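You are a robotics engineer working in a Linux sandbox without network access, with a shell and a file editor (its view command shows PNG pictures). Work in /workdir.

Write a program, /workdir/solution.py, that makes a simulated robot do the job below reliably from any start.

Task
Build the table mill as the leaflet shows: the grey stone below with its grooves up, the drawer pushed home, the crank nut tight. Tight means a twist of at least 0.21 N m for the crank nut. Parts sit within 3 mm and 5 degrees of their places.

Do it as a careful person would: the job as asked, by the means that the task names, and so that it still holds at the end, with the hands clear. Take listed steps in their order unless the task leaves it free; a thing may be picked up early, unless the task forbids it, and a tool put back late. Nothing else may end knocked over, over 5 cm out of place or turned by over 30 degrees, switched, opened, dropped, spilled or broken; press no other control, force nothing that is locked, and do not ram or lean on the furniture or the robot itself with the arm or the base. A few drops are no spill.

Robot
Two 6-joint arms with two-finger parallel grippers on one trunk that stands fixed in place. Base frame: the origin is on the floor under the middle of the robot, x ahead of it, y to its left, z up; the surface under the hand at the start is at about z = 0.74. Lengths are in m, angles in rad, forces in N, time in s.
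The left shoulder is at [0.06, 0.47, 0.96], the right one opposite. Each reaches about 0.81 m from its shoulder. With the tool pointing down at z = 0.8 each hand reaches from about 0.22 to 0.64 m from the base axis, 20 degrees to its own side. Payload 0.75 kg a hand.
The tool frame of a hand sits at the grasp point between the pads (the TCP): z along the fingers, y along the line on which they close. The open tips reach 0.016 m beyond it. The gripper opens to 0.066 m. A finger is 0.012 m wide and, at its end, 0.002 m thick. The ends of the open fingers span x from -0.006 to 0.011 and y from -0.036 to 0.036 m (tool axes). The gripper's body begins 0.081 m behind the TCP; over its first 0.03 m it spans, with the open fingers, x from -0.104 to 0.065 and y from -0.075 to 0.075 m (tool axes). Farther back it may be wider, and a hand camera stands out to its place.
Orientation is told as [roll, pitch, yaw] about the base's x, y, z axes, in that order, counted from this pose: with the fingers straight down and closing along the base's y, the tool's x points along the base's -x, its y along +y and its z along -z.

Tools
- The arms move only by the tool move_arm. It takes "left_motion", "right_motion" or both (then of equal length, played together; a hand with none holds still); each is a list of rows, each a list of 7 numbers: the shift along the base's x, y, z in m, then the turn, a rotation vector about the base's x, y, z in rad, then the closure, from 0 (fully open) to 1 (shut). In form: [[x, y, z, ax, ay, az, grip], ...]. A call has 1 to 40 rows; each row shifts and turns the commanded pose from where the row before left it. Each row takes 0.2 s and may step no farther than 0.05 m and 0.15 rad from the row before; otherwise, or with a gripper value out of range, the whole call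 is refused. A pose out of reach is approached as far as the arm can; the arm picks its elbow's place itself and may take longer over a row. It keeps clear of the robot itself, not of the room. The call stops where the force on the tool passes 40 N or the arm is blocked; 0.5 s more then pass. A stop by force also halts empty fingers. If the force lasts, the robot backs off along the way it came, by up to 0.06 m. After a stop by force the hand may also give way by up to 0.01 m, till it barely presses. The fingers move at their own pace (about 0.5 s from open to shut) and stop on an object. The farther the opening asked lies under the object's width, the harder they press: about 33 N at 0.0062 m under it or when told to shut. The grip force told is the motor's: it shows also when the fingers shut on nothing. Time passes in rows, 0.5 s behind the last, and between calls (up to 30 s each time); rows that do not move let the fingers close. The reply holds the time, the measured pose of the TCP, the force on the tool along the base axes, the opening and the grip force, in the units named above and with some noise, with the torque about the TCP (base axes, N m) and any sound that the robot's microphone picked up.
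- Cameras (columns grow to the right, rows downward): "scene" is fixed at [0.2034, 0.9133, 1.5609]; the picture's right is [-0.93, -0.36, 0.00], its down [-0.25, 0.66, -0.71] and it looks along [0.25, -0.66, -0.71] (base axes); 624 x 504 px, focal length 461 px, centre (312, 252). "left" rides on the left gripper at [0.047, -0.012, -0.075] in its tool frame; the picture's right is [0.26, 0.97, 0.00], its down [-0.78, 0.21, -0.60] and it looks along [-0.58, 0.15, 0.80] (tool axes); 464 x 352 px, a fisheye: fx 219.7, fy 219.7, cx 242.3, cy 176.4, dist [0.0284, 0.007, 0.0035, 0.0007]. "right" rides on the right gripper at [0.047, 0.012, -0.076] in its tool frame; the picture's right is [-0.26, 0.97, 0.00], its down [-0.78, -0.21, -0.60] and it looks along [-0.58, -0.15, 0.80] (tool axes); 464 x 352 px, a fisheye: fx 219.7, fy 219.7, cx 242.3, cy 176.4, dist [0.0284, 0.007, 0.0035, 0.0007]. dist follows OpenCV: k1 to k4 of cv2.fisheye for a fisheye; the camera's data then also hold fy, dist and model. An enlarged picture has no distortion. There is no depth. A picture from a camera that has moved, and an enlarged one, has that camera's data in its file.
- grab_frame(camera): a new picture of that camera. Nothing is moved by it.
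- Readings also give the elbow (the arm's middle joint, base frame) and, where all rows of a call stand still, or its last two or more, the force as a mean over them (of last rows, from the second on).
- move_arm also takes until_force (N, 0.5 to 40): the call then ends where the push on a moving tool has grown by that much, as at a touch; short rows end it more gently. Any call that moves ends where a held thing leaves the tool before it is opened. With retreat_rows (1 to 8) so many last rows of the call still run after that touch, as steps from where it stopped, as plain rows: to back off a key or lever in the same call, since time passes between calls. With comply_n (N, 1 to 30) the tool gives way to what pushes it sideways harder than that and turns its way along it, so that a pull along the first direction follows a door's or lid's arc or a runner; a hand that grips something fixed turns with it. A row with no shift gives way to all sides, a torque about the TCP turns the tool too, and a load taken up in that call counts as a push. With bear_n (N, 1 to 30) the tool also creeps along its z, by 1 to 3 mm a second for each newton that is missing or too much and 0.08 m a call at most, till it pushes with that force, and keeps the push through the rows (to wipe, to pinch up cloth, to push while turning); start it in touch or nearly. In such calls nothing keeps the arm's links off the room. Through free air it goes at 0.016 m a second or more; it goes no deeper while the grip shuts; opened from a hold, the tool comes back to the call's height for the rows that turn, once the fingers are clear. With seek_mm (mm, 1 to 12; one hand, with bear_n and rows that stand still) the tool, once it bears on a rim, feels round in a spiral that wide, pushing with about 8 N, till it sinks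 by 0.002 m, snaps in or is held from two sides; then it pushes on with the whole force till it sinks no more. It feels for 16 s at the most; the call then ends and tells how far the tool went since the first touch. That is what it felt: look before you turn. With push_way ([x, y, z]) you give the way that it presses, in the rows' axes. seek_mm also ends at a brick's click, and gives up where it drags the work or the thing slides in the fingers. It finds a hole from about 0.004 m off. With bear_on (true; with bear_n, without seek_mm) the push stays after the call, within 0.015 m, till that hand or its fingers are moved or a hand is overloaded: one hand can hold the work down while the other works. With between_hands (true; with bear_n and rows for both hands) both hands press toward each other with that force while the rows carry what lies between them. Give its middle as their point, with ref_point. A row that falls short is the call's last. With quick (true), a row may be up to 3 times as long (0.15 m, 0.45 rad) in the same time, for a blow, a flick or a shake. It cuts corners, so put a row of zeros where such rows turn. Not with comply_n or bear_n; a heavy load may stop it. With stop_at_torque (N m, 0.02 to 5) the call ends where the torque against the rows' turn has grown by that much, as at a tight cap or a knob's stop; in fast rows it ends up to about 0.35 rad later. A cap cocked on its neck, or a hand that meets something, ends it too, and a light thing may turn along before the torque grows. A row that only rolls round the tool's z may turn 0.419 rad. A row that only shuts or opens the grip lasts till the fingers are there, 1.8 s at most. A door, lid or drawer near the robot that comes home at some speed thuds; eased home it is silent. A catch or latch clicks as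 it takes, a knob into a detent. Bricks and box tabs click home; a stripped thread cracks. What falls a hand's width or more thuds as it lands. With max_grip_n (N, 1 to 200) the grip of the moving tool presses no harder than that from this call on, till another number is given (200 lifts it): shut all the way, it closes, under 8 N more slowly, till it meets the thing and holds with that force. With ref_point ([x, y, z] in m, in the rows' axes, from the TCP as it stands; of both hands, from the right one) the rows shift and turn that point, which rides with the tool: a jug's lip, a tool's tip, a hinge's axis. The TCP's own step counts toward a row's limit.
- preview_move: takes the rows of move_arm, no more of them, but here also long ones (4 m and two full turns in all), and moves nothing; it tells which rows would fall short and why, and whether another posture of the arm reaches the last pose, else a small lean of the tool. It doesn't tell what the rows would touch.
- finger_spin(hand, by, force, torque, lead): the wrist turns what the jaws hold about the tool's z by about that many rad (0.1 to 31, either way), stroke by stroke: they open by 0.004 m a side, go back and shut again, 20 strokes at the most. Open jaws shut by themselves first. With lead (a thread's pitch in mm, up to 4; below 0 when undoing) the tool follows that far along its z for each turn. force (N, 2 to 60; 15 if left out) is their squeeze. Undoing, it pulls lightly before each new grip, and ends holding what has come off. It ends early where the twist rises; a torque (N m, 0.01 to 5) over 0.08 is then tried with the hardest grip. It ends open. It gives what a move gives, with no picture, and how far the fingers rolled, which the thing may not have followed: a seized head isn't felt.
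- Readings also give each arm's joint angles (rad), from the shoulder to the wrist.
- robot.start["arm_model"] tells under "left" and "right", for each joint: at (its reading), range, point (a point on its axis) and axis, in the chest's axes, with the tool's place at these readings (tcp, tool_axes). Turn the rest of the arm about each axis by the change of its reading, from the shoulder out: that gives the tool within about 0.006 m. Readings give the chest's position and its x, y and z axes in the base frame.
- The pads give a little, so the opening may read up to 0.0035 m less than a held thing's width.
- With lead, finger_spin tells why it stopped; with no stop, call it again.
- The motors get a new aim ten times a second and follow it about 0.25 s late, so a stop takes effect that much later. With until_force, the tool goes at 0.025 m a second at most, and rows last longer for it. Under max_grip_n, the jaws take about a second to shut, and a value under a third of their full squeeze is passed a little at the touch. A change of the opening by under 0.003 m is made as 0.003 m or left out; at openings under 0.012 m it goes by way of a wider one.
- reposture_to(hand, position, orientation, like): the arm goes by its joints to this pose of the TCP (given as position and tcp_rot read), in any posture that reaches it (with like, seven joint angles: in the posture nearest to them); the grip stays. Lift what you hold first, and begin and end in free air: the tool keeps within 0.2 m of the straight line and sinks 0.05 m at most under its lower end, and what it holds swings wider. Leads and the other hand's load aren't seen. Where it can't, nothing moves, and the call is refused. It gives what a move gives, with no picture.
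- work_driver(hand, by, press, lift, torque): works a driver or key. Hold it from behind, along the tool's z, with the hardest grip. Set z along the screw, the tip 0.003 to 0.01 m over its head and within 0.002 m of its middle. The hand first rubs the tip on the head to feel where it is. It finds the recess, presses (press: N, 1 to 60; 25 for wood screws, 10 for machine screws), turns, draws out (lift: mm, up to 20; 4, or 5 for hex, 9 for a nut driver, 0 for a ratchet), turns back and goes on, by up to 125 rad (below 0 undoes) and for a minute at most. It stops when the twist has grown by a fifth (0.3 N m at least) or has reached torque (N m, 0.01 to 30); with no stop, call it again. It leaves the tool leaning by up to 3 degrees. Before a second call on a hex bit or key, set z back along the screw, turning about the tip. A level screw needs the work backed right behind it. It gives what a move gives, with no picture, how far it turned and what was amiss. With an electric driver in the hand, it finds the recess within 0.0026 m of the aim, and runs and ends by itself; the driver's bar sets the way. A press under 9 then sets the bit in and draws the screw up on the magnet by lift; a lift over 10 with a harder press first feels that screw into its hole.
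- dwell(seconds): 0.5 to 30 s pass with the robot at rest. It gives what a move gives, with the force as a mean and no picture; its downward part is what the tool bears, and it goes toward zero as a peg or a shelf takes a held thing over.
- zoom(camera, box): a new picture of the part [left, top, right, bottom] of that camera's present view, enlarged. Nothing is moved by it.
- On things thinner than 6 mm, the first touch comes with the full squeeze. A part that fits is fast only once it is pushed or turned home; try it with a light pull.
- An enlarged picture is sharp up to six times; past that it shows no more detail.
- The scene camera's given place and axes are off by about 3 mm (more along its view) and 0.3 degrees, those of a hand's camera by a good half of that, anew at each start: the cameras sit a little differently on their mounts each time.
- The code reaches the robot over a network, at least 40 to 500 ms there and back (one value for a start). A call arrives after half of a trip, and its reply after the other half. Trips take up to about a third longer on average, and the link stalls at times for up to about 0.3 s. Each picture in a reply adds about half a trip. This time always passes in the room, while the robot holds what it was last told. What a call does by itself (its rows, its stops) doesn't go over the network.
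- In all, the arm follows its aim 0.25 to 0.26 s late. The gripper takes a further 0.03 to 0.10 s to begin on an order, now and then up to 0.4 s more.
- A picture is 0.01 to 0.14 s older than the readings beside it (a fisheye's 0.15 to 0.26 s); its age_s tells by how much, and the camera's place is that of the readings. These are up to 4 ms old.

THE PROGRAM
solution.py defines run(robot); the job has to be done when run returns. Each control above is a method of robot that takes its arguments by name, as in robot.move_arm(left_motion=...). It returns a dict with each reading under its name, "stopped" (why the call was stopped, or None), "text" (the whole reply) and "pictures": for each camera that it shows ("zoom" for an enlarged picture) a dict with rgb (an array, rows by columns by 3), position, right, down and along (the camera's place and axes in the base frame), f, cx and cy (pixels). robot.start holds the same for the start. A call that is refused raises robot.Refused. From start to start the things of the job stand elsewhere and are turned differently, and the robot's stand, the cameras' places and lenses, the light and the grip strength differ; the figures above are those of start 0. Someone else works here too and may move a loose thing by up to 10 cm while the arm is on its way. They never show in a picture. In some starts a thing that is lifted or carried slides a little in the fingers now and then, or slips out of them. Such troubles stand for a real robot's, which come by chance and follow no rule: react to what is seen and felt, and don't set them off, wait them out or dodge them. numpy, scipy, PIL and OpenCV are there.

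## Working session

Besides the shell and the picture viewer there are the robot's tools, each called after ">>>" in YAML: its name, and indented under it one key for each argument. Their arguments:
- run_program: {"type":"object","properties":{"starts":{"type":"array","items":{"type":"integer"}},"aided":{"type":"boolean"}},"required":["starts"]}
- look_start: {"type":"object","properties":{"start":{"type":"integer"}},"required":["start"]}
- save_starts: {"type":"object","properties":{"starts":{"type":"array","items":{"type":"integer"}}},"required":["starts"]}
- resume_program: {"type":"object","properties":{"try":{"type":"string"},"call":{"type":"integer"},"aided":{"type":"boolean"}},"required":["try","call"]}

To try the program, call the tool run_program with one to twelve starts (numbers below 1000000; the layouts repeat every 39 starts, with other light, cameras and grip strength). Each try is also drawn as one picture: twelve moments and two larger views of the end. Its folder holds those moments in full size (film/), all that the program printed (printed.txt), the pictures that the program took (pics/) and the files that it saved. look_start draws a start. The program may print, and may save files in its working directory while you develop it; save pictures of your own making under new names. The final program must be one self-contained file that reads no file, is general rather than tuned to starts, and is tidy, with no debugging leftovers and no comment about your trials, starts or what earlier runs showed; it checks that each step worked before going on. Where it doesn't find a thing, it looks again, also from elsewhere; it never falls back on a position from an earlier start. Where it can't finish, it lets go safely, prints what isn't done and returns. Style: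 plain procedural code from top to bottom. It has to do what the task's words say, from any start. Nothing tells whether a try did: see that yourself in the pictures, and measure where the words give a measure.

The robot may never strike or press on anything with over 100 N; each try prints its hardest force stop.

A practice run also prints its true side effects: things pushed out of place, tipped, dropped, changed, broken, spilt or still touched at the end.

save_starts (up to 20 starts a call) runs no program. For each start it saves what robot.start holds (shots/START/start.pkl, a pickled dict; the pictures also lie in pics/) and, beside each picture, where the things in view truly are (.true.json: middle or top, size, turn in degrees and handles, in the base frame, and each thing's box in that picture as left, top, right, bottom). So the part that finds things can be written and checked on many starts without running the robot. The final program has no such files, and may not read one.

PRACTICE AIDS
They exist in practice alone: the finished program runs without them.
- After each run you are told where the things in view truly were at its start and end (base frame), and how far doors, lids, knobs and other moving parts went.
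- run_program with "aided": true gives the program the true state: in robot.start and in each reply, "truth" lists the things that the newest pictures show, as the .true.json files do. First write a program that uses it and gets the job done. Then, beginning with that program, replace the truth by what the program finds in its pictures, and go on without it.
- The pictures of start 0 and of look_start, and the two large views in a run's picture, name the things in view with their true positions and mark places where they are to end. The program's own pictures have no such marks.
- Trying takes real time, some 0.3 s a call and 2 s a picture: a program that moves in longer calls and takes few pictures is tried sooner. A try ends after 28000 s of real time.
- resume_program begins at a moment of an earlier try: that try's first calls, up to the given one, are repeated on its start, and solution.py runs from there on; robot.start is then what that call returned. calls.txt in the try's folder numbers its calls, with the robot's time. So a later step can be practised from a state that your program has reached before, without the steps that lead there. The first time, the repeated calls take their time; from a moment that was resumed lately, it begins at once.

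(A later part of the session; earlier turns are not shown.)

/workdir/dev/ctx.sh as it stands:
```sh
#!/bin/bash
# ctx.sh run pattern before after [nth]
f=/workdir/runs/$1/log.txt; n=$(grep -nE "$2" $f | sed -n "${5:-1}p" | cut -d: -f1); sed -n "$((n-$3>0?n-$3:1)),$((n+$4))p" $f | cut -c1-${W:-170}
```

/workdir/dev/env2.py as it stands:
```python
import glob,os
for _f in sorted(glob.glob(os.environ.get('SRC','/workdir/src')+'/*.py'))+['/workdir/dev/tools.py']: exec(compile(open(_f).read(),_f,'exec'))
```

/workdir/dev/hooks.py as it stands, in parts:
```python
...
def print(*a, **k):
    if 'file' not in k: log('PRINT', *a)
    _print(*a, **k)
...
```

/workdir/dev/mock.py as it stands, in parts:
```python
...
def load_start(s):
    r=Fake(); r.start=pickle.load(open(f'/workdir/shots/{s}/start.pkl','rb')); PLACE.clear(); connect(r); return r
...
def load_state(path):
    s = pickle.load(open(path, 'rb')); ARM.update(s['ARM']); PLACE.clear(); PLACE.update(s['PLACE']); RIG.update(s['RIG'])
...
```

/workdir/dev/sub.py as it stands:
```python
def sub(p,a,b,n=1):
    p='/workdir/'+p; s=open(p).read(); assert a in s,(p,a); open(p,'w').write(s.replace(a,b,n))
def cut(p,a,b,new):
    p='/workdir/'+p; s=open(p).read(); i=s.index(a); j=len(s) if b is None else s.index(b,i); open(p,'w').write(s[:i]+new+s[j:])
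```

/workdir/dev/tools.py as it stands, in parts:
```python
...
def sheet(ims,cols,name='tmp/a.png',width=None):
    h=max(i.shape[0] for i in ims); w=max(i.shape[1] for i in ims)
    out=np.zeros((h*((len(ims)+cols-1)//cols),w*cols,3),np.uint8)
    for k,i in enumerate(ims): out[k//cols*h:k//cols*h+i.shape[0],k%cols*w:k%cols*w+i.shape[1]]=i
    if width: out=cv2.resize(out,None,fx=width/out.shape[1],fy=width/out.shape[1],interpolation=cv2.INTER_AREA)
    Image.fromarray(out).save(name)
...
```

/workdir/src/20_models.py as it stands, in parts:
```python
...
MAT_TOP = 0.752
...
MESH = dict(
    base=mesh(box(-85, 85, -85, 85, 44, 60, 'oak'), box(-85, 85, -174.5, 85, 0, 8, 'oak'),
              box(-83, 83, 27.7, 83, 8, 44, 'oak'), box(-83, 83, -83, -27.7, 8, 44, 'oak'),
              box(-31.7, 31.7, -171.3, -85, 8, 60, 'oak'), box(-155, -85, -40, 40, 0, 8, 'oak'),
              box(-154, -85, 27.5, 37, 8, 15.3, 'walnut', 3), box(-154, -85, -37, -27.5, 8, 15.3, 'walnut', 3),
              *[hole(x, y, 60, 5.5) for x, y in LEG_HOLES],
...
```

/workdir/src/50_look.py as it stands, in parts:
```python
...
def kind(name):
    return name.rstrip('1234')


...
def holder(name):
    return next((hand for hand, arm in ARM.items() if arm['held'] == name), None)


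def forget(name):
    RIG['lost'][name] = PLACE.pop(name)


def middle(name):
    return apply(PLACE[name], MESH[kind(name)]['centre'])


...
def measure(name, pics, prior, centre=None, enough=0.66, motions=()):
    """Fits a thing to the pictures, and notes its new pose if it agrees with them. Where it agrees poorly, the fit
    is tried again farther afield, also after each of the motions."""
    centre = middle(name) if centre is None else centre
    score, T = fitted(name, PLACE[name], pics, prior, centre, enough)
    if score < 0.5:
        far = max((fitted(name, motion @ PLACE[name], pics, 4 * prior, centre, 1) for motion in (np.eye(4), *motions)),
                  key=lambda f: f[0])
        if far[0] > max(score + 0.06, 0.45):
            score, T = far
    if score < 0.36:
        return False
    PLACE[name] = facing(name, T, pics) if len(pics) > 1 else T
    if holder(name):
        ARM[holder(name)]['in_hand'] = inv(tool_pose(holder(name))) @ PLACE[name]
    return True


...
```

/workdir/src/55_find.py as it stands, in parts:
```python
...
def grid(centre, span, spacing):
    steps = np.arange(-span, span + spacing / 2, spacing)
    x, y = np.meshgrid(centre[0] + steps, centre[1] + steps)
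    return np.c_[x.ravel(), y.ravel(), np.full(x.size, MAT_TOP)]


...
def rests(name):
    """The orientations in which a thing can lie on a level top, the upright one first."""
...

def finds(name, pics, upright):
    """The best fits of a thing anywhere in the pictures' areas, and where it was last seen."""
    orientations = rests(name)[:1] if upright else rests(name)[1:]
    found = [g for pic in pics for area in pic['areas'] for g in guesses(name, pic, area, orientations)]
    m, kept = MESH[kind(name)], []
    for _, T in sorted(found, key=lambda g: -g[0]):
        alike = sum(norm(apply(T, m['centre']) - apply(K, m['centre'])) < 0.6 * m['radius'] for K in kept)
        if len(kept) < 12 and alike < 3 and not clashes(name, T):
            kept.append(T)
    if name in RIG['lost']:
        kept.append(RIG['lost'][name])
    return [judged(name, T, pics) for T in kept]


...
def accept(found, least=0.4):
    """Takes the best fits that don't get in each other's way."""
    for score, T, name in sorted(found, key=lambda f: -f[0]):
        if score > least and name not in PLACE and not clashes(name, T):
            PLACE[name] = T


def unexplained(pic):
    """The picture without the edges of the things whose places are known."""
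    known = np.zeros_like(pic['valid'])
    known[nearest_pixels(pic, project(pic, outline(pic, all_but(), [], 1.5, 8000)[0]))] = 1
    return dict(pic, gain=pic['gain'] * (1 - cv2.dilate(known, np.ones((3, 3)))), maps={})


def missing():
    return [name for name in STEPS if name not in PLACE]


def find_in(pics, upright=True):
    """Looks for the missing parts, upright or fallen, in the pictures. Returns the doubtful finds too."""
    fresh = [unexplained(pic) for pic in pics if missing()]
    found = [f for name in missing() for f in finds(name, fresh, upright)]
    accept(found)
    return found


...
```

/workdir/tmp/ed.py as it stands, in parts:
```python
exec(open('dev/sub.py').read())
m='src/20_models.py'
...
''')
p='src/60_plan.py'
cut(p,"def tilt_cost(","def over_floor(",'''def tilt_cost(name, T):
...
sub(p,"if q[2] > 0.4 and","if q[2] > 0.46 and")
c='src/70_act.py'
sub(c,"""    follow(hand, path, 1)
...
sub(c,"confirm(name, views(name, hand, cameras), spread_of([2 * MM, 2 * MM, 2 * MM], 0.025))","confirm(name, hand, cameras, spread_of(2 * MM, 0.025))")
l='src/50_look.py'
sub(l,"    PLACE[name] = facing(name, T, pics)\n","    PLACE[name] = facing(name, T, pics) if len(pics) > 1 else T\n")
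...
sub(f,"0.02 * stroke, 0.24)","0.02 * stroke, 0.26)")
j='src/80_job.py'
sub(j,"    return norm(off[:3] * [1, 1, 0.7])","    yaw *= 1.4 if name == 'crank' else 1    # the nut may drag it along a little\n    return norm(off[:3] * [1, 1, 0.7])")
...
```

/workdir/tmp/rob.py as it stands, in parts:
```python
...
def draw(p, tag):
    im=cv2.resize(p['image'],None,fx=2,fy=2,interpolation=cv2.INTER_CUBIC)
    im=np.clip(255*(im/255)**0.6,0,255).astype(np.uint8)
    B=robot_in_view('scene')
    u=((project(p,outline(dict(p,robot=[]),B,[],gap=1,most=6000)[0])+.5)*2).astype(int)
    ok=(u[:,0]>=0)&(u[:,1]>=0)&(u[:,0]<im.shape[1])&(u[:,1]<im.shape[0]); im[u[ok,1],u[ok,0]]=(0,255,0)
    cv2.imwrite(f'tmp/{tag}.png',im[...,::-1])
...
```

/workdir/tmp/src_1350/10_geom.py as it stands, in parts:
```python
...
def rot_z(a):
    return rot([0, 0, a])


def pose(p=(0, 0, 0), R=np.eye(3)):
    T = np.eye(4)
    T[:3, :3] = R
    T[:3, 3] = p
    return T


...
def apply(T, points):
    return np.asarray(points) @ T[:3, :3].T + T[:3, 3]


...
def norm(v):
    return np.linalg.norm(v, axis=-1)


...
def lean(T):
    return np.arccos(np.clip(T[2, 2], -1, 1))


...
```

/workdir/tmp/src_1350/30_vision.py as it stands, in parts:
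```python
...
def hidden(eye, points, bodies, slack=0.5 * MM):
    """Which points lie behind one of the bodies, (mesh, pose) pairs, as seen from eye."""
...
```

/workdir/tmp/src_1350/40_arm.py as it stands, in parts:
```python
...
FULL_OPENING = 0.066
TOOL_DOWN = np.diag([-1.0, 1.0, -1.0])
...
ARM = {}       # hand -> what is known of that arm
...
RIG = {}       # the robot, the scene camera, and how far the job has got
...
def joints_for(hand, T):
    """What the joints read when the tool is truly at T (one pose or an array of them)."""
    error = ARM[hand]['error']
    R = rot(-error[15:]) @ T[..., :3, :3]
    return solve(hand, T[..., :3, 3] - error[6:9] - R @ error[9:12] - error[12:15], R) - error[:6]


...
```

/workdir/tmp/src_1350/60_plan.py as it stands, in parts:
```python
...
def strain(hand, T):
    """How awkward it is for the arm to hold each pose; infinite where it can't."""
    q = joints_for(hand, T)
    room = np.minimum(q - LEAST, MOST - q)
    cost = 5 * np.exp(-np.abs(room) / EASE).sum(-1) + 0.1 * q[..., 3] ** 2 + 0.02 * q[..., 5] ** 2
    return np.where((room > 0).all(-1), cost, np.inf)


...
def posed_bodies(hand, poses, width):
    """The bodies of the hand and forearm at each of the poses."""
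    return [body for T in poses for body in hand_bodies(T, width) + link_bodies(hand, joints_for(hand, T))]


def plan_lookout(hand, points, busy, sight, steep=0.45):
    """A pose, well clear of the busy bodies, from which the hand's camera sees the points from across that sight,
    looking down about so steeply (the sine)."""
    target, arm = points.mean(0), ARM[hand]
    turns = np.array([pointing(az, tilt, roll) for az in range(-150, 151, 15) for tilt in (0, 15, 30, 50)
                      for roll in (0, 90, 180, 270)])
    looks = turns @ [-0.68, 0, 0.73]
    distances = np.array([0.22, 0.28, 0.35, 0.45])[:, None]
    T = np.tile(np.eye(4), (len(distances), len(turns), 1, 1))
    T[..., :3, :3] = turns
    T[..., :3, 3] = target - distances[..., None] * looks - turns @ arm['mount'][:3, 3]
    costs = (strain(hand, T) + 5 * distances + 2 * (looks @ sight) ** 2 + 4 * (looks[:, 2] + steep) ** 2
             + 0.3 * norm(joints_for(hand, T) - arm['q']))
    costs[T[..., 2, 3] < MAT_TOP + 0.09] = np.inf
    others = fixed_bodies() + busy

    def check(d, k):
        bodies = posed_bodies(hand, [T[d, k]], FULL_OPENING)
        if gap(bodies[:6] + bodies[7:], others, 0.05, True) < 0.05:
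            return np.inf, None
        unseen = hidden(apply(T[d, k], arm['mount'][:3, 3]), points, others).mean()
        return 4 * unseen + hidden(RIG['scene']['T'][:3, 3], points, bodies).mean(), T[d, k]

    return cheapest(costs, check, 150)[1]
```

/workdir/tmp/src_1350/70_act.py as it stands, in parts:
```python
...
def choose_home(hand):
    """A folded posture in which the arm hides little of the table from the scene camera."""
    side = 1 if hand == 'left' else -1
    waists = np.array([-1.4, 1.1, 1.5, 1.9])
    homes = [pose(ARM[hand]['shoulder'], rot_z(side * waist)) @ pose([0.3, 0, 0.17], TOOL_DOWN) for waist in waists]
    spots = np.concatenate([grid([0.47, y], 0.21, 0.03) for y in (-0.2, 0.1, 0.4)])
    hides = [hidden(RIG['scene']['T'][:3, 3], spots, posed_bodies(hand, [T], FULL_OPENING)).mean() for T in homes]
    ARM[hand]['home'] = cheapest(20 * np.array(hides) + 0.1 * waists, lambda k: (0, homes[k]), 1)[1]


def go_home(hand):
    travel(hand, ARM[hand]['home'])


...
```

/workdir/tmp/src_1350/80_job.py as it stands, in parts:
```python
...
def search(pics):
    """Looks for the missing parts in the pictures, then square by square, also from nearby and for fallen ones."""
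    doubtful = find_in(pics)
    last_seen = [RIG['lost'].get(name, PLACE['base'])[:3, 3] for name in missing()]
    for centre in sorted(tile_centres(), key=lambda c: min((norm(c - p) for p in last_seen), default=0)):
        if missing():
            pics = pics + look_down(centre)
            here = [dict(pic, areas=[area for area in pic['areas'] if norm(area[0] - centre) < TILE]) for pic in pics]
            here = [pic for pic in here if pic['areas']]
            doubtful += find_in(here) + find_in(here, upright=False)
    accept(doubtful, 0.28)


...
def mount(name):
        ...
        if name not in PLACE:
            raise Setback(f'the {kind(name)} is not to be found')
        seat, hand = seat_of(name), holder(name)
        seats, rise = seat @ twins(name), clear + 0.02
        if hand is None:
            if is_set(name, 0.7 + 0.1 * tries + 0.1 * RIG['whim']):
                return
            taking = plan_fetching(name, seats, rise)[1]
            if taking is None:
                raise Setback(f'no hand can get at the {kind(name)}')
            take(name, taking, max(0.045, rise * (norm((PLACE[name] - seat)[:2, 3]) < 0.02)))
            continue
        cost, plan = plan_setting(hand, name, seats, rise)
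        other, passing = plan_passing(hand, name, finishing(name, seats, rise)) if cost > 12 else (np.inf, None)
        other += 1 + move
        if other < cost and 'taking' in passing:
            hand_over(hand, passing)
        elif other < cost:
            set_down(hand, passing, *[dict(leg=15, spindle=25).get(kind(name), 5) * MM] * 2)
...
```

View /workdir/tmp/a.png

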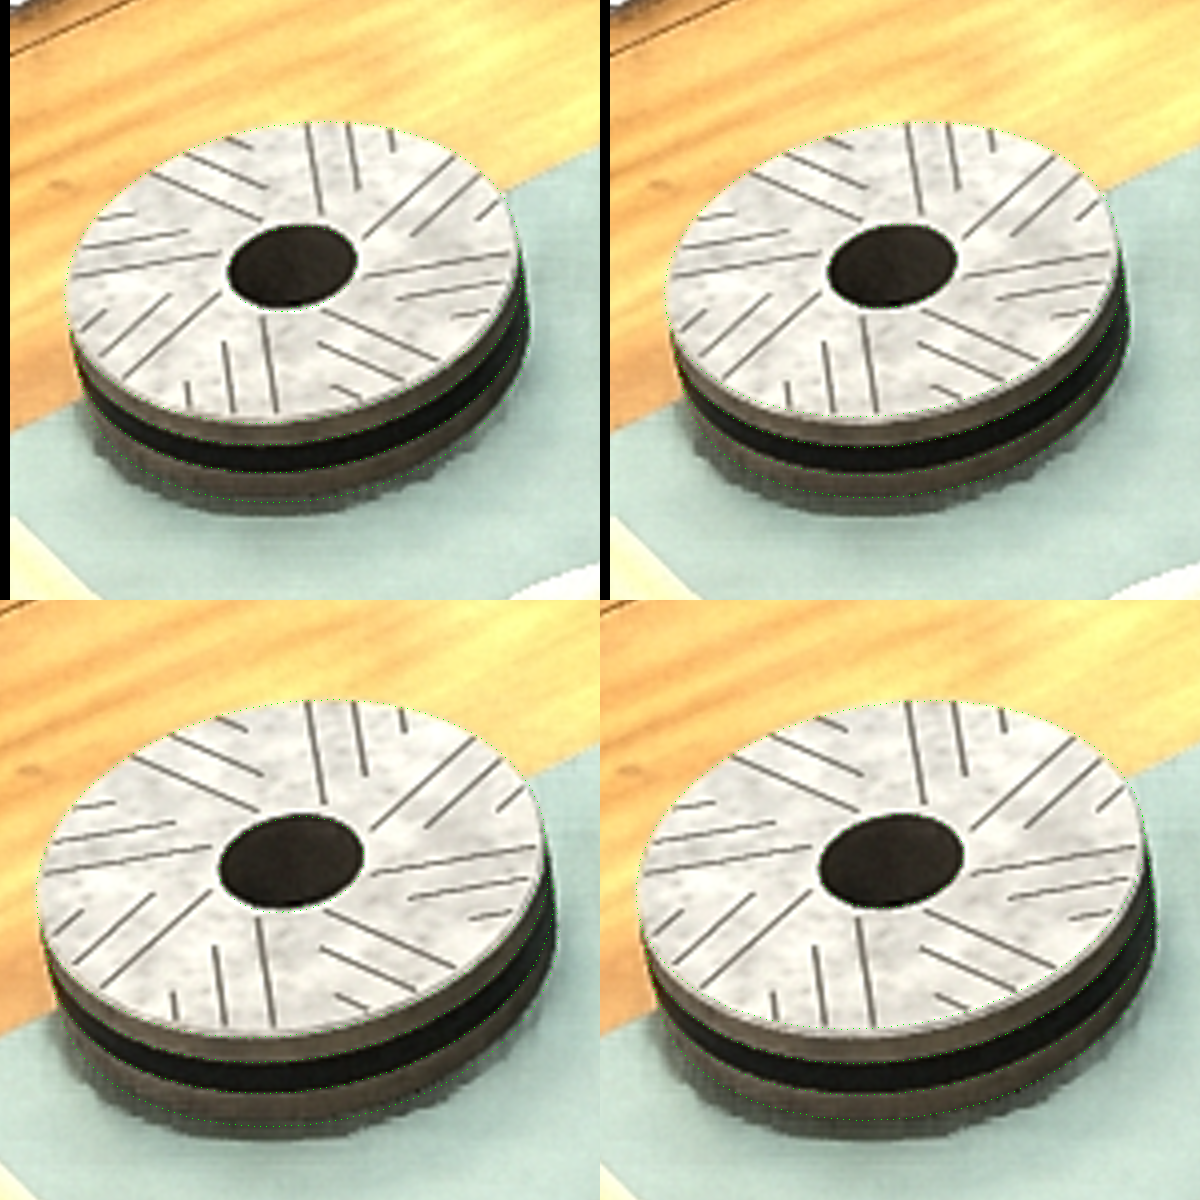

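```bash
cd /workdir && export OMP_NUM_THREADS=1 OPENBLAS_NUM_THREADS=1 && cat > tmp/h1.py <<'EOF'
exec(open('/workdir/dev/mock.py').read())
import itertools
starts=sorted(int(s) for s in os.listdir('shots'))
cams=[]
for s in starts:
    load_start(s); cams.append(RIG['scene']['T'][:3,3].copy())
for r in sorted(glob.glob('runs/04[06]_start*')):
    f=sorted(glob.glob(r+'/dbg/state_*.pkl'))
    if f: load_state(f[0]); cams.append(RIG['scene']['T'][:3,3].copy())
cams=np.array(cams); print(cams.min(0),cams.max(0),len(cams))
load_start(0)
spots=np.concatenate([grid([0.47, y], 0.21, 0.03) for y in (-0.2, 0.1, 0.4)])
opts=list(itertools.product([-1.9,-1.6,-1.4,-1.1,1.1,1.3,1.5,1.7,1.9,2.1],[0.2,0.25,0.3,0.38,0.45],[0.0,0.08,0.17,0.25]))
H=[];ok=[]
for w,r,z in opts:
    T=pose(ARM['left']['shoulder'],rot_z(w))@pose([r,0,z],TOOL_DOWN)
    if strain('left',T)>3: continue
    b=posed_bodies('left',[T],FULL_OPENING); ok.append((w,r,z)); H.append([hidden(c,spots,b).mean() for c in cams])
H=np.array(H)
old=[i for i,o in enumerate(ok) if o[1:]==(0.3,0.17) and o[0] in(-1.4,1.1,1.5,1.9)]
for k in np.argsort(cams[:,0]): print(cams[k].round(2), 'old %.2f'%H[old,k].min(), ok[old[H[old,k].argmin()]][0], 'best %.2f'%H[:,k].min(), ok[H[:,k].argmin()])
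pickle.dump((ok,H,cams),open('tmp/h1.pkl','wb'))
EOF
python3 tmp/h1.py
```

```text
[-1.2902 -1.4137  1.4441] [0.6173 1.3487 2.2434] 79
[-1.29  0.87  2.21] old 0.11 1.1 best 0.07 (1.3, 0.38, 0.17)
[-0.95  0.81  1.8 ] old 0.09 -1.4 best 0.05 (1.5, 0.45, 0.0)
[-0.58  0.7   1.65] old 0.14 1.1 best 0.09 (1.1, 0.45, 0.0)
[-0.58 -1.08  1.85] old 0.00 -1.4 best 0.00 (-1.9, 0.2, 0.0)
[-0.48 -1.    1.99] old 0.00 -1.4 best 0.00 (-1.9, 0.2, 0.0)
[-0.48  0.74  1.76] old 0.28 1.1 best 0.14 (1.1, 0.45, 0.17)
[-0.45  0.8   1.78] old 0.35 1.1 best 0.16 (1.7, 0.45, 0.17)
[-0.43 -1.1   2.05] old 0.00 -1.4 best 0.00 (-1.9, 0.2, 0.0)
[-0.4   0.88  1.85] old 0.39 1.9 best 0.14 (1.7, 0.45, 0.17)
[-0.4   0.99  1.78] old 0.43 -1.4 best 0.25 (1.9, 0.45, 0.0)
[-0.4 -1.1  2.1] old 0.00 -1.4 best 0.00 (-1.9, 0.2, 0.0)
[-0.35  0.74  1.89] old 0.27 1.9 best 0.07 (1.9, 0.45, 0.0)
[-0.33 -0.39  2.  ] old 0.00 1.1 best 0.00 (-1.9, 0.2, 0.0)
[-0.33  0.84  1.83] old 0.35 1.9 best 0.10 (1.7, 0.45, 0.17)
[-0.28  0.75  2.02] old 0.14 1.9 best 0.02 (1.9, 0.45, 0.0)
[-0.26  0.58  2.03] old 0.09 1.9 best 0.01 (1.9, 0.45, 0.0)
[-0.24 -0.95  1.75] old 0.00 -1.4 best 0.00 (-1.9, 0.2, 0.0)
[-0.23  0.76  1.96] old 0.13 1.9 best 0.02 (1.9, 0.45, 0.0)
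[-0.18 -0.97  1.81] old 0.00 -1.4 best 0.00 (-1.9, 0.2, 0.0)
[-0.18  1.14  2.24] old 0.01 1.9 best 0.00 (-1.9, 0.45, 0.0)
[-0.18  0.84  1.97] old 0.07 1.9 best 0.00 (1.9, 0.45, 0.0)
[-0.17  0.65  1.65] old 0.33 1.9 best 0.05 (1.9, 0.45, 0.0)
[-0.11  0.7   2.06] old 0.02 1.9 best 0.00 (-1.9, 0.38, 0.0)
[-0.1   0.68  1.65] old 0.20 1.9 best 0.02 (1.9, 0.45, 0.0)
[-0.09  0.62  1.66] old 0.17 1.9 best 0.01 (1.9, 0.45, 0.0)
[-0.07  0.83  2.07] old 0.00 1.5 best 0.00 (-1.9, 0.38, 0.0)
[-0.07 -0.71  2.1 ] old 0.00 1.1 best 0.00 (-1.9, 0.2, 0.0)
[-0.06 -0.65  1.69] old 0.00 -1.4 best 0.00 (-1.9, 0.2, 0.0)
[-0.04 -0.57  2.06] old 0.00 1.1 best 0.00 (-1.9, 0.2, 0.0)
[-0.03 -0.68  1.98] old 0.00 1.1 best 0.00 (-1.9, 0.2, 0.0)
[-0.02 -0.55  2.06] old 0.00 1.1 best 0.00 (-1.9, 0.2, 0.0)
[-0.02  1.04  1.9 ] old 0.01 1.9 best 0.00 (-1.9, 0.38, 0.0)
[-0.01  0.91  1.44] old 0.02 1.9 best 0.00 (-1.9, 0.38, 0.0)
[-0.01  1.22  1.63] old 0.00 -1.4 best 0.00 (-1.9, 0.38, 0.0)
[0.03 1.18 1.79] old 0.00 -1.4 best 0.00 (-1.9, 0.3, 0.0)
[ 0.04 -0.79  1.94] old 0.00 -1.4 best 0.00 (-1.9, 0.2, 0.0)
[0.04 1.01 1.48] old 0.00 -1.4 best 0.00 (-1.9, 0.38, 0.0)
[ 0.05 -0.84  1.98] old 0.00 -1.4 best 0.00 (-1.9, 0.2, 0.0)
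[ 0.06 -0.43  1.74] old 0.00 -1.4 best 0.00 (-1.9, 0.2, 0.0)
[0.07 0.92 1.5 ] old 0.00 -1.4 best 0.00 (-1.9, 0.38, 0.0)
[0.07 0.91 1.48] old 0.00 -1.4 best 0.00 (-1.9, 0.38, 0.0)
[0.09 0.97 1.46] old 0.00 -1.4 best 0.00 (-1.9, 0.3, 0.0)
[0.1  0.91 1.5 ] old 0.00 -1.4 best 0.00 (-1.9, 0.3, 0.0)
[0.11 0.95 1.57] old 0.00 -1.4 best 0.00 (-1.9, 0.2, 0.0)
[ 0.11 -1.03  1.65] old 0.00 -1.4 best 0.00 (-1.9, 0.2, 0.0)
[0.11 0.91 1.55] old 0.00 -1.4 best 0.00 (-1.9, 0.2, 0.0)
[ 0.12 -0.74  2.01] old 0.00 -1.4 best 0.00 (-1.9, 0.2, 0.0)
[ 0.15 -0.47  1.74] old 0.00 -1.4 best 0.00 (-1.9, 0.2, 0.0)
[0.15 1.04 1.48] old 0.00 -1.4 best 0.00 (-1.9, 0.2, 0.0)
[0.15 1.03 1.44] old 0.00 -1.4 best 0.00 (-1.9, 0.2, 0.0)
[ 0.16 -0.62  1.7 ] old 0.00 -1.4 best 0.00 (-1.9, 0.2, 0.0)
[0.17 0.97 1.51] old 0.00 -1.4 best 0.00 (-1.9, 0.2, 0.0)
[0.18 0.88 1.62] old 0.00 -1.4 best 0.00 (-1.9, 0.2, 0.0)
[0.2  0.93 1.56] old 0.00 -1.4 best 0.00 (-1.9, 0.2, 0.0)
[0.2  0.91 1.56] old 0.00 -1.4 best 0.00 (-1.9, 0.2, 0.0)
[0.21 1.35 1.66] old 0.00 -1.4 best 0.00 (-1.9, 0.2, 0.0)
[ 0.21 -0.5   1.79] old 0.00 -1.4 best 0.00 (-1.9, 0.2, 0.0)
[0.23 1.24 1.79] old 0.00 -1.4 best 0.00 (-1.9, 0.2, 0.0)
[ 0.23 -1.41  1.8 ] old 0.00 -1.4 best 0.00 (-1.9, 0.2, 0.0)
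[ 0.23 -0.64  1.69] old 0.00 -1.4 best 0.00 (-1.9, 0.2, 0.0)
[ 0.24 -1.1   1.66] old 0.00 -1.4 best 0.00 (-1.9, 0.2, 0.0)
[0.25 0.95 1.57] old 0.00 -1.4 best 0.00 (-1.9, 0.2, 0.0)
[0.25 1.03 1.46] old 0.00 -1.4 best 0.00 (-1.9, 0.2, 0.0)
[ 0.27 -0.5   1.75] old 0.00 -1.4 best 0.00 (-1.9, 0.2, 0.0)
[ 0.28 -0.49  1.8 ] old 0.00 -1.4 best 0.00 (-1.9, 0.2, 0.0)
[0.28 0.96 1.54] old 0.00 -1.4 best 0.00 (-1.9, 0.2, 0.0)
[0.31 1.   1.49] old 0.00 -1.4 best 0.00 (-1.9, 0.2, 0.0)
[ 0.31 -0.56  1.78] old 0.00 -1.4 best 0.00 (-1.9, 0.2, 0.0)
[0.32 1.29 1.71] old 0.00 -1.4 best 0.00 (-1.9, 0.2, 0.0)
[ 0.32 -0.81  1.94] old 0.00 -1.4 best 0.00 (-1.9, 0.2, 0.0)
[0.34 1.34 1.6 ] old 0.00 -1.4 best 0.00 (-1.9, 0.2, 0.0)
[0.41 0.76 1.72] old 0.00 -1.4 best 0.00 (-1.9, 0.2, 0.0)
[0.47 0.93 1.54] old 0.00 -1.4 best 0.00 (-1.9, 0.2, 0.0)
[ 0.49 -0.64  1.64] old 0.00 -1.4 best 0.00 (-1.9, 0.2, 0.0)
[0.52 1.17 1.78] old 0.00 -1.4 best 0.00 (-1.9, 0.2, 0.0)
[ 0.59 -0.64  1.63] old 0.00 -1.4 best 0.00 (-1.9, 0.2, 0.0)
[ 0.59 -0.66  1.61] old 0.00 -1.4 best 0.00 (-1.9, 0.2, 0.0)
[ 0.6  -0.61  1.66] old 0.00 -1.4 best 0.00 (-1.9, 0.2, 0.0)
[ 0.62 -0.65  1.61] old 0.00 -1.4 best 0.00 (-1.9, 0.2, 0.0)
```

```bash
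cd /workdir && W=170 dev/ctx.sh 046_start52 'PRINT Trying' 12 8 1; echo ------; W=170 dev/ctx.sh 046_start57 'PRINT Trying' 8 8 1; echo -----; W=170 dev/ctx.sh 046_start57 'PRINT Trying' 3 6 2;  echo -----; W=170 dev/ctx.sh 046_start57 'PRINT Trying' 14 3 3; echo -----; W=170 dev/ctx.sh 046_start57 'PRINT Trying' 14 3 4
```

```text
[1138 1364 244]  all_in_place (2) True
[1138 1364 244]  plan_fetching (0) nut 3.1 right tilt 37 camz -0.6 w 27.0 at [-2.3 -4.1 23.2]
[1138 1364 244]  > take nut 0.045
[1139 1370 244]   travel (1) right [1.8 -1.9 -2.4 0.6 -0.4 4]
[1140 1370 244]   calibrate right True score 0.54/480 [-0.6 0.1 0.7 1.8 2.5 2.9] r [-0.5 0.1 0.7 1.7 2.3 2.6]
[1140 1370 245]   measure nut False score 0.00 r:0.00/104 moved [0 0 0 0 0 0]
[1140 1370 245]   measure nut False score 0.00 moved [0 0 0 0 0 0]
[1141 1371 245]   set_opening (1) right 41.0 -> 41.0
[1143 1373 245]   slide (2) right left -0.6 [-0.5 -0.2 -0.5 14.6 -9.6 5.4] [-4.8 -4.5 -0.4]
[1145 1375 245]   slide (2) right left -2.1 [-3.2 -1 -2.9 17.6 -10.1 8.7] [7.7 6.8 -4]
[1145 1375 245]   ! Setback the nut is not where it should be
[1145 1375 245]  ! Setback the nut is not where it should be
[1145 1375 245] PRINT Trying anew: the nut is not where it should be.
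[1145 1375 245] > take_stock
[1146 1380 245]  travel (1) left [-1.3 -0.7 0.5 0.2 -4.1 -2]
[1147 1384 245]  travel (1) right [0 2 3 4.5 -2.6 5.7]
[1148 1384 245]  check_base 0.68/700 [0.1 0 -0.6]
[1158 1384 251]  finds nut True 0.49@[333. -62.] 0.49@[333. -62.] 0.48@[333. -62.] 0.16@[326. -68.] 0.14@[294. 114.]
[1158 1384 251]  finds nut True 0.49@[333. -62.] 0.49@[333. -62.] 0.48@[333. -62.] 0.16@[326. -68.] 0.14@[294. 114.]
[1158 1384 251] > mount nut
[1160 1384 251]  all_in_place (2) True
------
[167 286 79]   measure spindle True score 0.51 l:0.51/45 moved [0.1 -0.1 0 0.1 -0.1 0]
[167 286 79]   settle (0) left [-0.8 -1 -2 4.5 -1.6 6.6]
[170 290 79]   slide (3) left left -0.4 [-0.5 -0.6 0.5 4.6 -2.2 3.9] [1.2 0.9 1.9]
[170 290 79]   settle (0) left [-0.5 -0.6 0.5 4.6 -2.2 3.9]
[171 291 79]   set_opening (1) left 0.0 -> 8.8
[174 296 79]   REPLY stopped in row 4 (left hand): the held thing left the tool; the commanded pose is now the measured one ['stopped in row 4 (left hand): the held thing
[174 296 79]   ! Setback the left arm stopped in row 4 (left hand): the held thing left the tool
[174 296 79]  ! Setback the left arm stopped in row 4 (left hand): the held thing left the tool
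[174 296 79] PRINT Trying anew: the left arm stopped in row 4 (left hand): the held thing left the tool.
[174 296 79] > take_stock
[175 302 80]  travel (1) left [1.4 -0.8 2.5 -6.9 -0.9 -6.7]
[176 306 80]  travel (1) right [3.5 -0.5 -2.8 -1.2 0.2 -1.2]
[177 306 80]  check_base 0.71/700 [0.1 -0.1 0.4]
[187 306 80]  measure rynd True score 0.80 s:0.80/178 s:0.80/154 moved [-0.1 0.1 0.1 -0.6 1.3 0]
[187 306 80]  measure runner True score 0.83 s:0.82/300 s:0.83/280 s:0.82/300 s:0.84/142 moved [-0.2 0.8 0.7 1 1.3 0]
[187 306 81]  measure case True score 0.82 s:0.82/283 s:0.80/300 s:0.84/264 s:0.81/300 moved [-0.4 0.9 0.9 0.5 1.4 -0.7]
[187 306 81]  measure damsel True score 0.69 s:0.66/95 s:0.72/98 s:0.71/83 s:0.67/95 moved [0 0.1 0 3.1 -1.1 0]
-----
[544 738 144]  > set_down left 0.015 0.015 0
[544 738 147]   ! Setback there is no clear way for the left arm
[544 738 147]  ! Setback there is no clear way for the left arm
[544 738 147] PRINT Trying anew: there is no clear way for the left arm.
[544 738 147] > take_stock
[548 747 147]  slide (4) left left -5.7 [-0.3 1.4 -5.7 -2.7 -2.1 -6.8] [-1.7 3.6 -3.8]
[552 752 147]  slide (4) left left -6.1 [-0.4 1 -6.1 -0.4 0.7 -2.5] [-2.1 5.2 -3.6]
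[559 760 147]  slide (7) left left -2.2 [0.5 1.1 -2.2 13.9 7.8 -0.1] [-6.5 13.3 -3.2]
[563 766 147]  slide (4) left left 25.3 [1.1 -3 25.3 -9.9 -4.9 0.8] [2.8 -6.6 -0.5]
[564 767 147]  travel (1) right [-2.1 -2.1 4.1 8 4.5 4.3]
-----
[614 819 154]   OFF leg1 [0.7 0.3 0.4 1.2 -3.2] yaw 0.5 free
[615 819 154]  check_base 0.70/700 [-0.1 0 -0.4]
[616 819 155] > mount leg2
[618 819 155]  all_in_place (2) True
[618 819 155]  plan_fetching (0) leg2 4.4 left tilt 53 camz -0.8 w 16.0 at [-2 3.5 101.2]
[618 819 155]  > take leg2 0.045
[619 827 156]   travel (1) left [2.6 0.8 -3.3 5.8 7 6]
[620 827 156]   calibrate left True score 0.51/546 [-0.7 -0.4 1 2.6 0.1 0.6] r [-0.5 -0.3 0.8 2.7 0 0.8]
[621 827 157]   measure leg2 True score 0.61 l:0.68/118 s:0.56/155 moved [1.1 -12.2 -6.4 19.3 2.7 0]
[622 830 157]   set_opening (1) left 30.0 -> 30.1
[623 831 157]   slide (1) left left -0.8 [-0.8 -0.1 -0.8 -9.5 -12.9 -7] [-4.8 11.9 0.1]
[625 833 157]   slide (2) left left 0.2 [-1.5 -1.7 0.4 -34 -15.1 -6.2] [2.6 -6.1 -3]
[625 833 157]   ! Setback the leg has moved
[625 833 157]  ! Setback the leg has moved
[625 833 157] PRINT Trying anew: the leg has moved.
[625 833 157] > take_stock
[626 838 157]  travel (1) left [-0.7 1.2 -4.1 10.9 -0.6 -6.6]
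[627 843 157]  travel (1) right [1.5 -0.9 0 2.5 -5.6 -6.8]
-----
[747 974 182]   OFF leg2 [-0.1 0.7 0.5 4.4 -3.5] yaw 0.3 free
[748 974 182]  check_base 0.70/700 [0 0 -0.2]
[749 974 182] > mount leg3
[751 974 182]  all_in_place (2) True
[751 974 188]  plan_fetching (0) leg3 7.0 right tilt 0 camz 0.01 w 16.3 at [0 2.5 102]
[751 974 188]  > take leg3 0.045
[752 987 188]   travel (1) right [3.2 0.7 0.2 5.8 0.4 -1.9]
[753 987 188]   calibrate right True score 0.59/700 [-0.1 0.4 1 -0.8 1 -0.9] r [-0.1 0.3 0.8 -0.7 0.7 -0.8]
[754 987 190]   measure leg3 True score 0.52 r:0.71/111 s:0.34/115 moved [1.5 32.3 -6.6 12.7 -0.6 0]
[755 990 190]   set_opening (1) right 30.3 -> 30.1
[756 990 190]   slide (1) right left 0.4 [0.8 0.5 0.2 5.4 -9.5 1.2] [-5 -4.1 -0.9]
[758 993 190]   slide (2) right left 0.1 [-0.1 -0.2 0.1 11.7 -18.1 1.8] [-2.2 -1.8 -2.6]
[758 993 190]   ! Setback the leg has moved
[758 993 190]  ! Setback the leg has moved
[758 993 190] PRINT Trying anew: the leg has moved.
[758 993 190] > take_stock
[759 999 190]  travel (1) left [-0.5 0 2.8 0.4 -7.9 -11.1]
[760 1003 190]  travel (1) right [-1.3 2.2 1.2 1.3 6.8 -3]
```

```bash
cd /workdir && awk '/> mount leg1/{f=1} f{print; n++} n>60{exit}' runs/046_start57/log.txt | cut -c1-170; grep -n "measure leg" runs/046_start57/log.txt | grep -v "OFF" | awk 'NR<=8' | cut -c1-150
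```

```text
[522 701 141] > mount leg1
[524 701 141]  all_in_place (2) True
[524 701 142]  plan_fetching (0) leg1 3.3 left tilt 45 camz -0.7 w 16.2 at [-1.6 2.8 101.7]
[524 701 142]  > take leg1 0.045
[525 712 142]   travel (1) right [2.8 -0.2 -0.1 -1.6 -5.2 -3.6]
[527 722 143]   travel (2) left [2.6 1.9 -2.8 6.5 12.8 -5.6]
[528 722 143]   calibrate left True score 0.52/700 [-0.9 -0.2 0.5 0 -1.3 0.8] r [-0.8 -0.1 0.4 0.2 -1.2 0.9]
[529 722 143]   measure leg1 True score 0.68 l:0.71/116 s:0.66/187 moved [-0.1 0.3 0.1 5.2 -0.5 0]
[531 725 143]   settle (2) left [0.2 -0.3 0.6 -5 -9.5 -8.6]
[533 728 143]   slide (2) left left -1.4 [-1.1 0.1 1.2 -9.1 -12.7 -7.1] [-5.8 11.8 1.3]
[534 728 144]   calibrate left True score 0.54/700 [-0.1 -0.1 -0.2 -0.5 -1.8 0.7] r [-0.5 -0.2 0.1 -0.4 -2.4 1.2]
[534 728 144]   measure leg1 True score 0.76 l:0.76/166 moved [0.1 -0.2 -0.1 -1.7 1.1 0]
[534 728 144]   settle (0) left [-0.9 0.5 -1.7 -9.1 -8.7 -7.7]
[537 732 144]   slide (3) left left -0.9 [-0.2 -0.3 1 -6 -6.3 -4.3] [-2.8 7.5 2.4]
[537 732 144]   settle (0) left [-0.2 -0.3 1 -6 -6.3 -4.3]
[538 732 144]   set_opening (1) left 0.0 -> 16.1
[542 738 144]   slide (4) left left 0.5 [-0.5 1.4 0.5 -22 -6 -9] [7.7 -16.3 -2.5]
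[543 738 144]   calibrate left True score 0.48/667 [0.7 0.4 0.6 -0.7 1.7 -5.5] r [0.5 0.4 0.6 -0.8 0.8 -5]
[544 738 144]   measure leg1 True score 0.70 l:0.67/158 s:0.77/64 moved [-1.5 3.3 -1.1 -10.1 -8 -9.3]
[544 738 144]  > set_down left 0.015 0.015 0
[544 738 147]   ! Setback there is no clear way for the left arm
[544 738 147]  ! Setback there is no clear way for the left arm
[544 738 147] PRINT Trying anew: there is no clear way for the left arm.
[544 738 147] > take_stock
[548 747 147]  slide (4) left left -5.7 [-0.3 1.4 -5.7 -2.7 -2.1 -6.8] [-1.7 3.6 -3.8]
[552 752 147]  slide (4) left left -6.1 [-0.4 1 -6.1 -0.4 0.7 -2.5] [-2.1 5.2 -3.6]
[559 760 147]  slide (7) left left -2.2 [0.5 1.1 -2.2 13.9 7.8 -0.1] [-6.5 13.3 -3.2]
[563 766 147]  slide (4) left left 25.3 [1.1 -3 25.3 -9.9 -4.9 0.8] [2.8 -6.6 -0.5]
[564 767 147]  travel (1) right [-2.1 -2.1 4.1 8 4.5 4.3]
[565 767 147]  check_base 0.71/700 [0 0.1 -0.1]
[567 767 147]  calibrate left True score 0.54/557 [-0.8 -0.2 0.8 0 0.3 0.8] r [-0.6 -0.1 0.8 0 0.4 0.1]
[568 767 148]  measure leg1 True score 0.66 l:0.64/206 s:0.68/146 moved [1.3 -1.6 -0.8 1.8 1.8 -29.5]
[577 767 151]  measure leg2 True score 0.59 s:0.57/109 s:0.57/97 s:0.63/80 moved [-1.1 -37.8 6.6 -7.4 -2.4 0]
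[577 767 151]  measure leg3 True score 0.57 s:0.55/73 s:0.67/37 s:0.52/54 moved [-0.1 -0.1 0 -0.2 -0.3 0]
[577 767 151]  measure frame True score 0.79 s:0.80/300 s:0.78/300 s:0.80/300 s:0.79/300 moved [0 -0.1 0 -0.1 0 0.2]
[577 767 151]  measure hopper True score 0.75 s:0.80/234 s:0.72/300 s:0.77/300 s:0.74/300 moved [-0.2 0.8 0.4 0.3 0.6 0]
[577 767 151]  measure crank True score 0.67 s:0.68/180 s:0.66/159 s:0.67/137 s:0.66/151 moved [0 -0.7 -0.5 -0.8 1.1 0.1]
[577 767 152]  measure lid True score 0.86 s:0.85/233 s:0.86/204 s:0.88/178 s:0.85/238 moved [0.2 -1.4 -0.9 -0.6 -0.6 0.7]
[577 767 152]  measure nut True score 0.75 s:0.74/89 s:0.76/76 s:0.75/66 s:0.76/64 moved [0 0 0 -1.1 -2.3 0.5]
[577 767 152] > mount leg1
[579 767 152]  all_in_place (2) True
[579 767 152]  > set_down left 0.015 0.015 0
[581 789 153]   travel (2) left [0.2 -3.4 2.4 -0.6 -1.8 -3]
[583 794 153]   calibrate left True score 0.51/43 [0.6 -0.5 -0.4 0.1 -0.2 0.8] r [0.5 -0.5 -0.3 0.1 -0.2 0.8]
[584 794 153]   calibrate right True score 0.62/296 [0.6 -0.1 1.2 -1.1 -1.4 -1.6] r [0.5 0 1 -1.1 -1.1 -1.3]
[585 794 153]   measure leg1 True score 0.73 l:0.73/209 r:0.60/110 s:0.88/80 moved [-1 0 0.7 -2 -7.2 7.9]
[585 794 153]   OFF leg1 [-0.2 2.9 41.9 -2.2 -2.9] yaw 0.7 left
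[587 798 153]   settle (2) left [1.2 1 2.8 2.5 -10.6 -0.7]
[588 799 153]   slide (1) left left 1.0 [-1.8 -1.2 -1.4 6.4 -0.9 5.9] [7.3 -5.7 -0.3]
[589 799 153]   calibrate left True score 0.66/50 [0.3 -0.3 -0.1 -0.4 -0.1 0.6] r [0.6 -0.6 -0.3 -0.3 -0.2 1.1]
[590 799 153]   calibrate right True score 0.59/348 [-0.1 0 0.4 -0.8 0.2 -1.3] r [0.4 0 1.2 -1.6 -0.8 -2.2]
[591 799 154]   measure leg1 True score 0.74 l:0.71/210 r:0.65/113 s:0.96/65 moved [0 0 0 0.1 1.3 1.7]
[591 799 154]   OFF leg1 [2.4 1 29 -5.2 3] yaw -0.2 left
[592 801 154]   settle (1) left [1.4 1 0.1 8.3 -0.1 -2.9]
[594 803 154]   slide (2) left left 0.8 [0.3 -0.2 -0.8 13.7 5.2 -1.3] [3.9 -4.1 1.6]
[594 803 154]   settle (0) left [0.3 -0.2 -1.8 13.7 5.2 -1.3]
[597 806 154]   slide (3) left left -0.3 [1.2 -0.8 0.3 11.3 1.7 0.1] [-7.7 7.3 0.6]
[598 806 154]   calibrate left True score 0.71/83 [0.3 0.1 -0.1 -0.2 -0.7 0.1] r [0.6 -0.3 -0.3 -0.4 -0.8 0.6]
[599 806 154]   calibrate right True score 0.58/381 [0 0 0.5 -0.4 -0.2 -1] r [0.3 0 1.4 -1.7 -0.8 -2.6]
[600 806 154]   measure leg1 True score 0.74 l:0.72/177 r:0.73/103 s:0.90/29 moved [0 0 -0.1 -0.3 -2.3 6.5]
[600 806 154]   OFF leg1 [-0.1 0.7 5.3 -12.7 -0.7] yaw 0.3 left
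34:[33 92 37]  measure leg1 True score 0.65 s:0.64/130 s:0.63/112 r:0.69/73 moved [-0.5 -0.3 0.3 3.1 0.9 0]
35:[33 92 39]  measure leg2 True score 0.64 s:0.64/130 s:0.63/112 r:0.00/0 r:0.67/70 moved [-0.4 49.7 0.3 3.8 1.2 0]
36:[33 92 39]  measure leg3 True score 0.51 s:0.42/96 s:0.43/85 r:0.69/78 r:0.54/67 moved [-0.3 -0.6 0.3 -1.3 0.2 0]
37:[33 92 39]  measure leg4 True score 0.66 s:0.60/82 s:0.71/34 r:0.71/81 moved [-0.3 -0.6 0.4 -2.7 1.7 0]
175:[187 306 83]  measure leg3 True score 0.52 s:0.50/109 s:0.51/58 s:0.56/78 moved [-1.5 -32.6 8.4 -4.3 -2 0]
477:[529 722 143]   measure leg1 True score 0.68 l:0.71/116 s:0.66/187 moved [-0.1 0.3 0.1 5.2 -0.5 0]
481:[534 728 144]   measure leg1 True score 0.76 l:0.76/166 moved [0.1 -0.2 -0.1 -1.7 1.1 0]
488:[544 738 144]   measure leg1 True score 0.70 l:0.67/158 s:0.77/64 moved [-1.5 3.3 -1.1 -10.1 -8 -9.3]
```

```bash
cd /workdir && export OMP_NUM_THREADS=1 OPENBLAS_NUM_THREADS=1 && cat > tmp/e1.py <<'EOF'
exec(open('dev/sub.py').read())
sub('src/50_look.py', '''    """Fits a thing to the pictures, and notes its new pose if it agrees with them. Where it agrees poorly, the fit
    is tried again farther afield, also after each of the motions."""''',
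'''    """Fits a thing to the pictures, and notes its new pose if it agrees with them. Where it agrees poorly, the fit
    is tried again farther afield, also after each of the motions; but only a held thing may turn up far away."""''')
sub('src/50_look.py', """        if far[0] > max(score + 0.06, 0.45):
""", """        way = norm(apply(far[1], MESH[kind(name)]['centre']) - middle(name))
        if far[0] > max(score + 0.06, 0.45) and (holder(name) or way < 0.014):
""")
sub('src/55_find.py', '''def find_in(pics, upright=True):
    """Looks for the missing parts, upright or fallen, in the pictures. Returns the doubtful finds too."""
    fresh = [unexplained(pic) for pic in pics if missing()]
    found = [f for name in missing() for f in finds(name, fresh, upright)]
    accept(found)
    return found''', '''def find_in(pics, fallen=False):
    """Looks for the missing parts in the pictures; for fallen ones too, which have to fit clearly better than they
    do upright. Returns the doubtful finds too."""
    fresh = [unexplained(pic) for pic in pics if missing()]
    found = [f for name in missing() for f in finds(name, fresh, rests(name)[:1])]
    accept(found)
    for name in missing() if fallen else []:
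        upright = max((f[0] for f in found if f[2] == name and lean(f[1]) < 0.5), default=0)
        found += [f for f in finds(name, fresh, rests(name)[1:]) if f[0] > upright + 0.08]
    accept(found)
    return found''')
sub('src/55_find.py', '''def finds(name, pics, upright):
    """The best fits of a thing anywhere in the pictures' areas, and where it was last seen."""
    orientations = rests(name)[:1] if upright else rests(name)[1:]
''', '''def finds(name, pics, orientations):
    """The best fits of a thing anywhere in the pictures' areas, and where it was last seen."""
''')
sub('src/80_job.py', "doubtful += find_in(here) + find_in(here, upright=False)", "doubtful += find_in(here, fallen=True)")
sub('src/80_job.py', """            if taking is None:
                raise""", """            if taking is None:
                forget(name)
                raise""")
sub('src/60_plan.py', "costs[T[..., 2, 3] < MAT_TOP + 0.09] = np.inf", "costs[T[..., 2, 3] < MAT_TOP + (0.16 if missing() else 0.09)] = np.inf")
cut('src/70_act.py', "    waists = np.array([-1.4", "def go_home", '''    options = np.array([(-1.4, 0.3, 0.17)] + [(waist, *at) for waist in (1.1, 1.5, 1.7, 1.9)
                                              for at in ((0.3, 0.17), (0.44, 0.17), (0.44, 0.06))])
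    homes = [pose(ARM[hand]['shoulder'], rot_z(side * waist)) @ pose([out, 0, up], TOOL_DOWN)
             for waist, out, up in options]
    spots = np.concatenate([grid([0.47, y], 0.21, 0.03) for y in (-0.2, 0.1, 0.4)])
    hides = [hidden(RIG['scene']['T'][:3, 3], spots, posed_bodies(hand, [T], FULL_OPENING)).mean() for T in homes]
    ARM[hand]['home'] = homes[np.argmin(20 * np.array(hides) + options @ [0.1, 6, -3])]


''')
EOF
python3 tmp/e1.py; sed -n 8,24p src/70_act.py; cat dev/sub.py
```

```text
def choose_home(hand):
    """A folded posture in which the arm hides little of the table from the scene camera."""
    side = 1 if hand == 'left' else -1
    options = np.array([(-1.4, 0.3, 0.17)] + [(waist, *at) for waist in (1.1, 1.5, 1.7, 1.9)
                                              for at in ((0.3, 0.17), (0.44, 0.17), (0.44, 0.06))])
    homes = [pose(ARM[hand]['shoulder'], rot_z(side * waist)) @ pose([out, 0, up], TOOL_DOWN)
             for waist, out, up in options]
    spots = np.concatenate([grid([0.47, y], 0.21, 0.03) for y in (-0.2, 0.1, 0.4)])
    hides = [hidden(RIG['scene']['T'][:3, 3], spots, posed_bodies(hand, [T], FULL_OPENING)).mean() for T in homes]
    ARM[hand]['home'] = homes[np.argmin(20 * np.array(hides) + options @ [0.1, 6, -3])]


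def go_home(hand):
    travel(hand, ARM[hand]['home'])

def sub(p,a,b,n=1):
    p='/workdir/'+p; s=open(p).read(); assert a in s,(p,a); open(p,'w').write(s.replace(a,b,n))
def cut(p,a,b,new):
    p='/workdir/'+p; s=open(p).read(); i=s.index(a); j=len(s) if b is None else s.index(b,i); open(p,'w').write(s[:i]+new+s[j:])
```

```bash
cd /workdir && export OMP_NUM_THREADS=1 OPENBLAS_NUM_THREADS=1 && cat > tmp/h2.py <<'EOF'
exec(open('/workdir/dev/mock.py').read())
ims=[]
for s in sorted(int(s) for s in os.listdir('shots')):
    r=load_start(s); c=RIG['scene']['T'][:3,3]
    for h in ARM: choose_home(h)
    q=[joints_for(h,ARM[h]['home']) for h in ARM]
    if c[0]<-0.05: print(s,c.round(2),[(round(a[0],1),(ARM[h]['home'][:3,3]).round(2)) for a,h in zip(q,ARM)])
    if c[0]<-0.47:
        p=RIG['scene']; p['image']=r.start['pictures']['scene']['rgb']
        ims.append(draw(p,[b for h in ARM for b in posed_bodies(h,[ARM[h]['home']],0.066)],scale=1,gap=1))
sheet(ims[:6],3,width=1700)
EOF
python3 tmp/h2.py
```

```text
10 [-0.11  0.7   2.06] [(np.float64(1.7), array([0.02, 0.77, 1.13])), (np.float64(1.4), array([ 0.11, -0.17,  1.13]))]
11 [-0.06 -0.65  1.69] [(np.float64(-1.4), array([0.11, 0.17, 1.13])), (np.float64(-1.5), array([ 0.09, -0.91,  1.13]))]
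14 [-0.33 -0.39  2.  ] [(np.float64(1.1), array([0.2 , 0.74, 1.13])), (np.float64(-1.5), array([ 0.08, -0.77,  1.13]))]
15 [-0.4   0.99  1.78] [(np.float64(1.1), array([0.26, 0.86, 1.13])), (np.float64(1.4), array([ 0.11, -0.17,  1.13]))]
16 [-0.43 -1.1   2.05] [(np.float64(-1.4), array([0.11, 0.17, 1.13])), (np.float64(-1.9), array([-0.08, -0.89,  1.13]))]
17 [-0.28  0.75  2.02] [(np.float64(1.9), array([-0.08,  0.89,  1.13])), (np.float64(1.4), array([ 0.11, -0.17,  1.13]))]
28 [-0.4   0.88  1.85] [(np.float64(1.9), array([-0.08,  0.89,  1.13])), (np.float64(1.4), array([ 0.11, -0.17,  1.13]))]
33 [-0.18 -0.97  1.81] [(np.float64(-1.4), array([0.11, 0.17, 1.13])), (np.float64(-1.9), array([-0.08, -0.89,  1.13]))]
36 [-0.17  0.65  1.65] [(np.float64(1.9), array([-0.08,  0.89,  1.13])), (np.float64(1.4), array([ 0.11, -0.17,  1.13]))]
39 [-0.1   0.68  1.65] [(np.float64(1.9), array([-0.08,  0.89,  1.13])), (np.float64(1.4), array([ 0.11, -0.17,  1.13]))]
100 [-0.95  0.81  1.8 ] [(np.float64(-1.4), array([0.11, 0.17, 1.13])), (np.float64(1.4), array([ 0.11, -0.17,  1.13]))]
113 [-0.09  0.62  1.66] [(np.float64(1.9), array([-0.08,  0.89,  1.13])), (np.float64(1.4), array([ 0.11, -0.17,  1.13]))]
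139 [-1.29  0.87  2.21] [(np.float64(1.1), array([0.2 , 0.74, 1.13])), (np.float64(1.4), array([ 0.11, -0.17,  1.13]))]
178 [-0.58  0.7   1.65] [(np.float64(1.1), array([0.26, 0.86, 1.13])), (np.float64(1.4), array([ 0.11, -0.17,  1.13]))]
191 [-0.35  0.74  1.89] [(np.float64(1.9), array([-0.08,  0.89,  1.13])), (np.float64(1.4), array([ 0.11, -0.17,  1.13]))]
204 [-0.48 -1.    1.99] [(np.float64(-1.4), array([0.11, 0.17, 1.13])), (np.float64(-1.9), array([-0.08, -0.89,  1.13]))]
269 [-0.23  0.76  1.96] [(np.float64(1.9), array([-0.08,  0.89,  1.13])), (np.float64(1.4), array([ 0.11, -0.17,  1.13]))]
282 [-0.18  0.84  1.97] [(np.float64(1.9), array([-0.08,  0.89,  1.13])), (np.float64(1.4), array([ 0.11, -0.17,  1.13]))]
347 [-0.33  0.84  1.83] [(np.float64(1.9), array([-0.08,  0.89,  1.13])), (np.float64(1.4), array([ 0.11, -0.17,  1.13]))]
```

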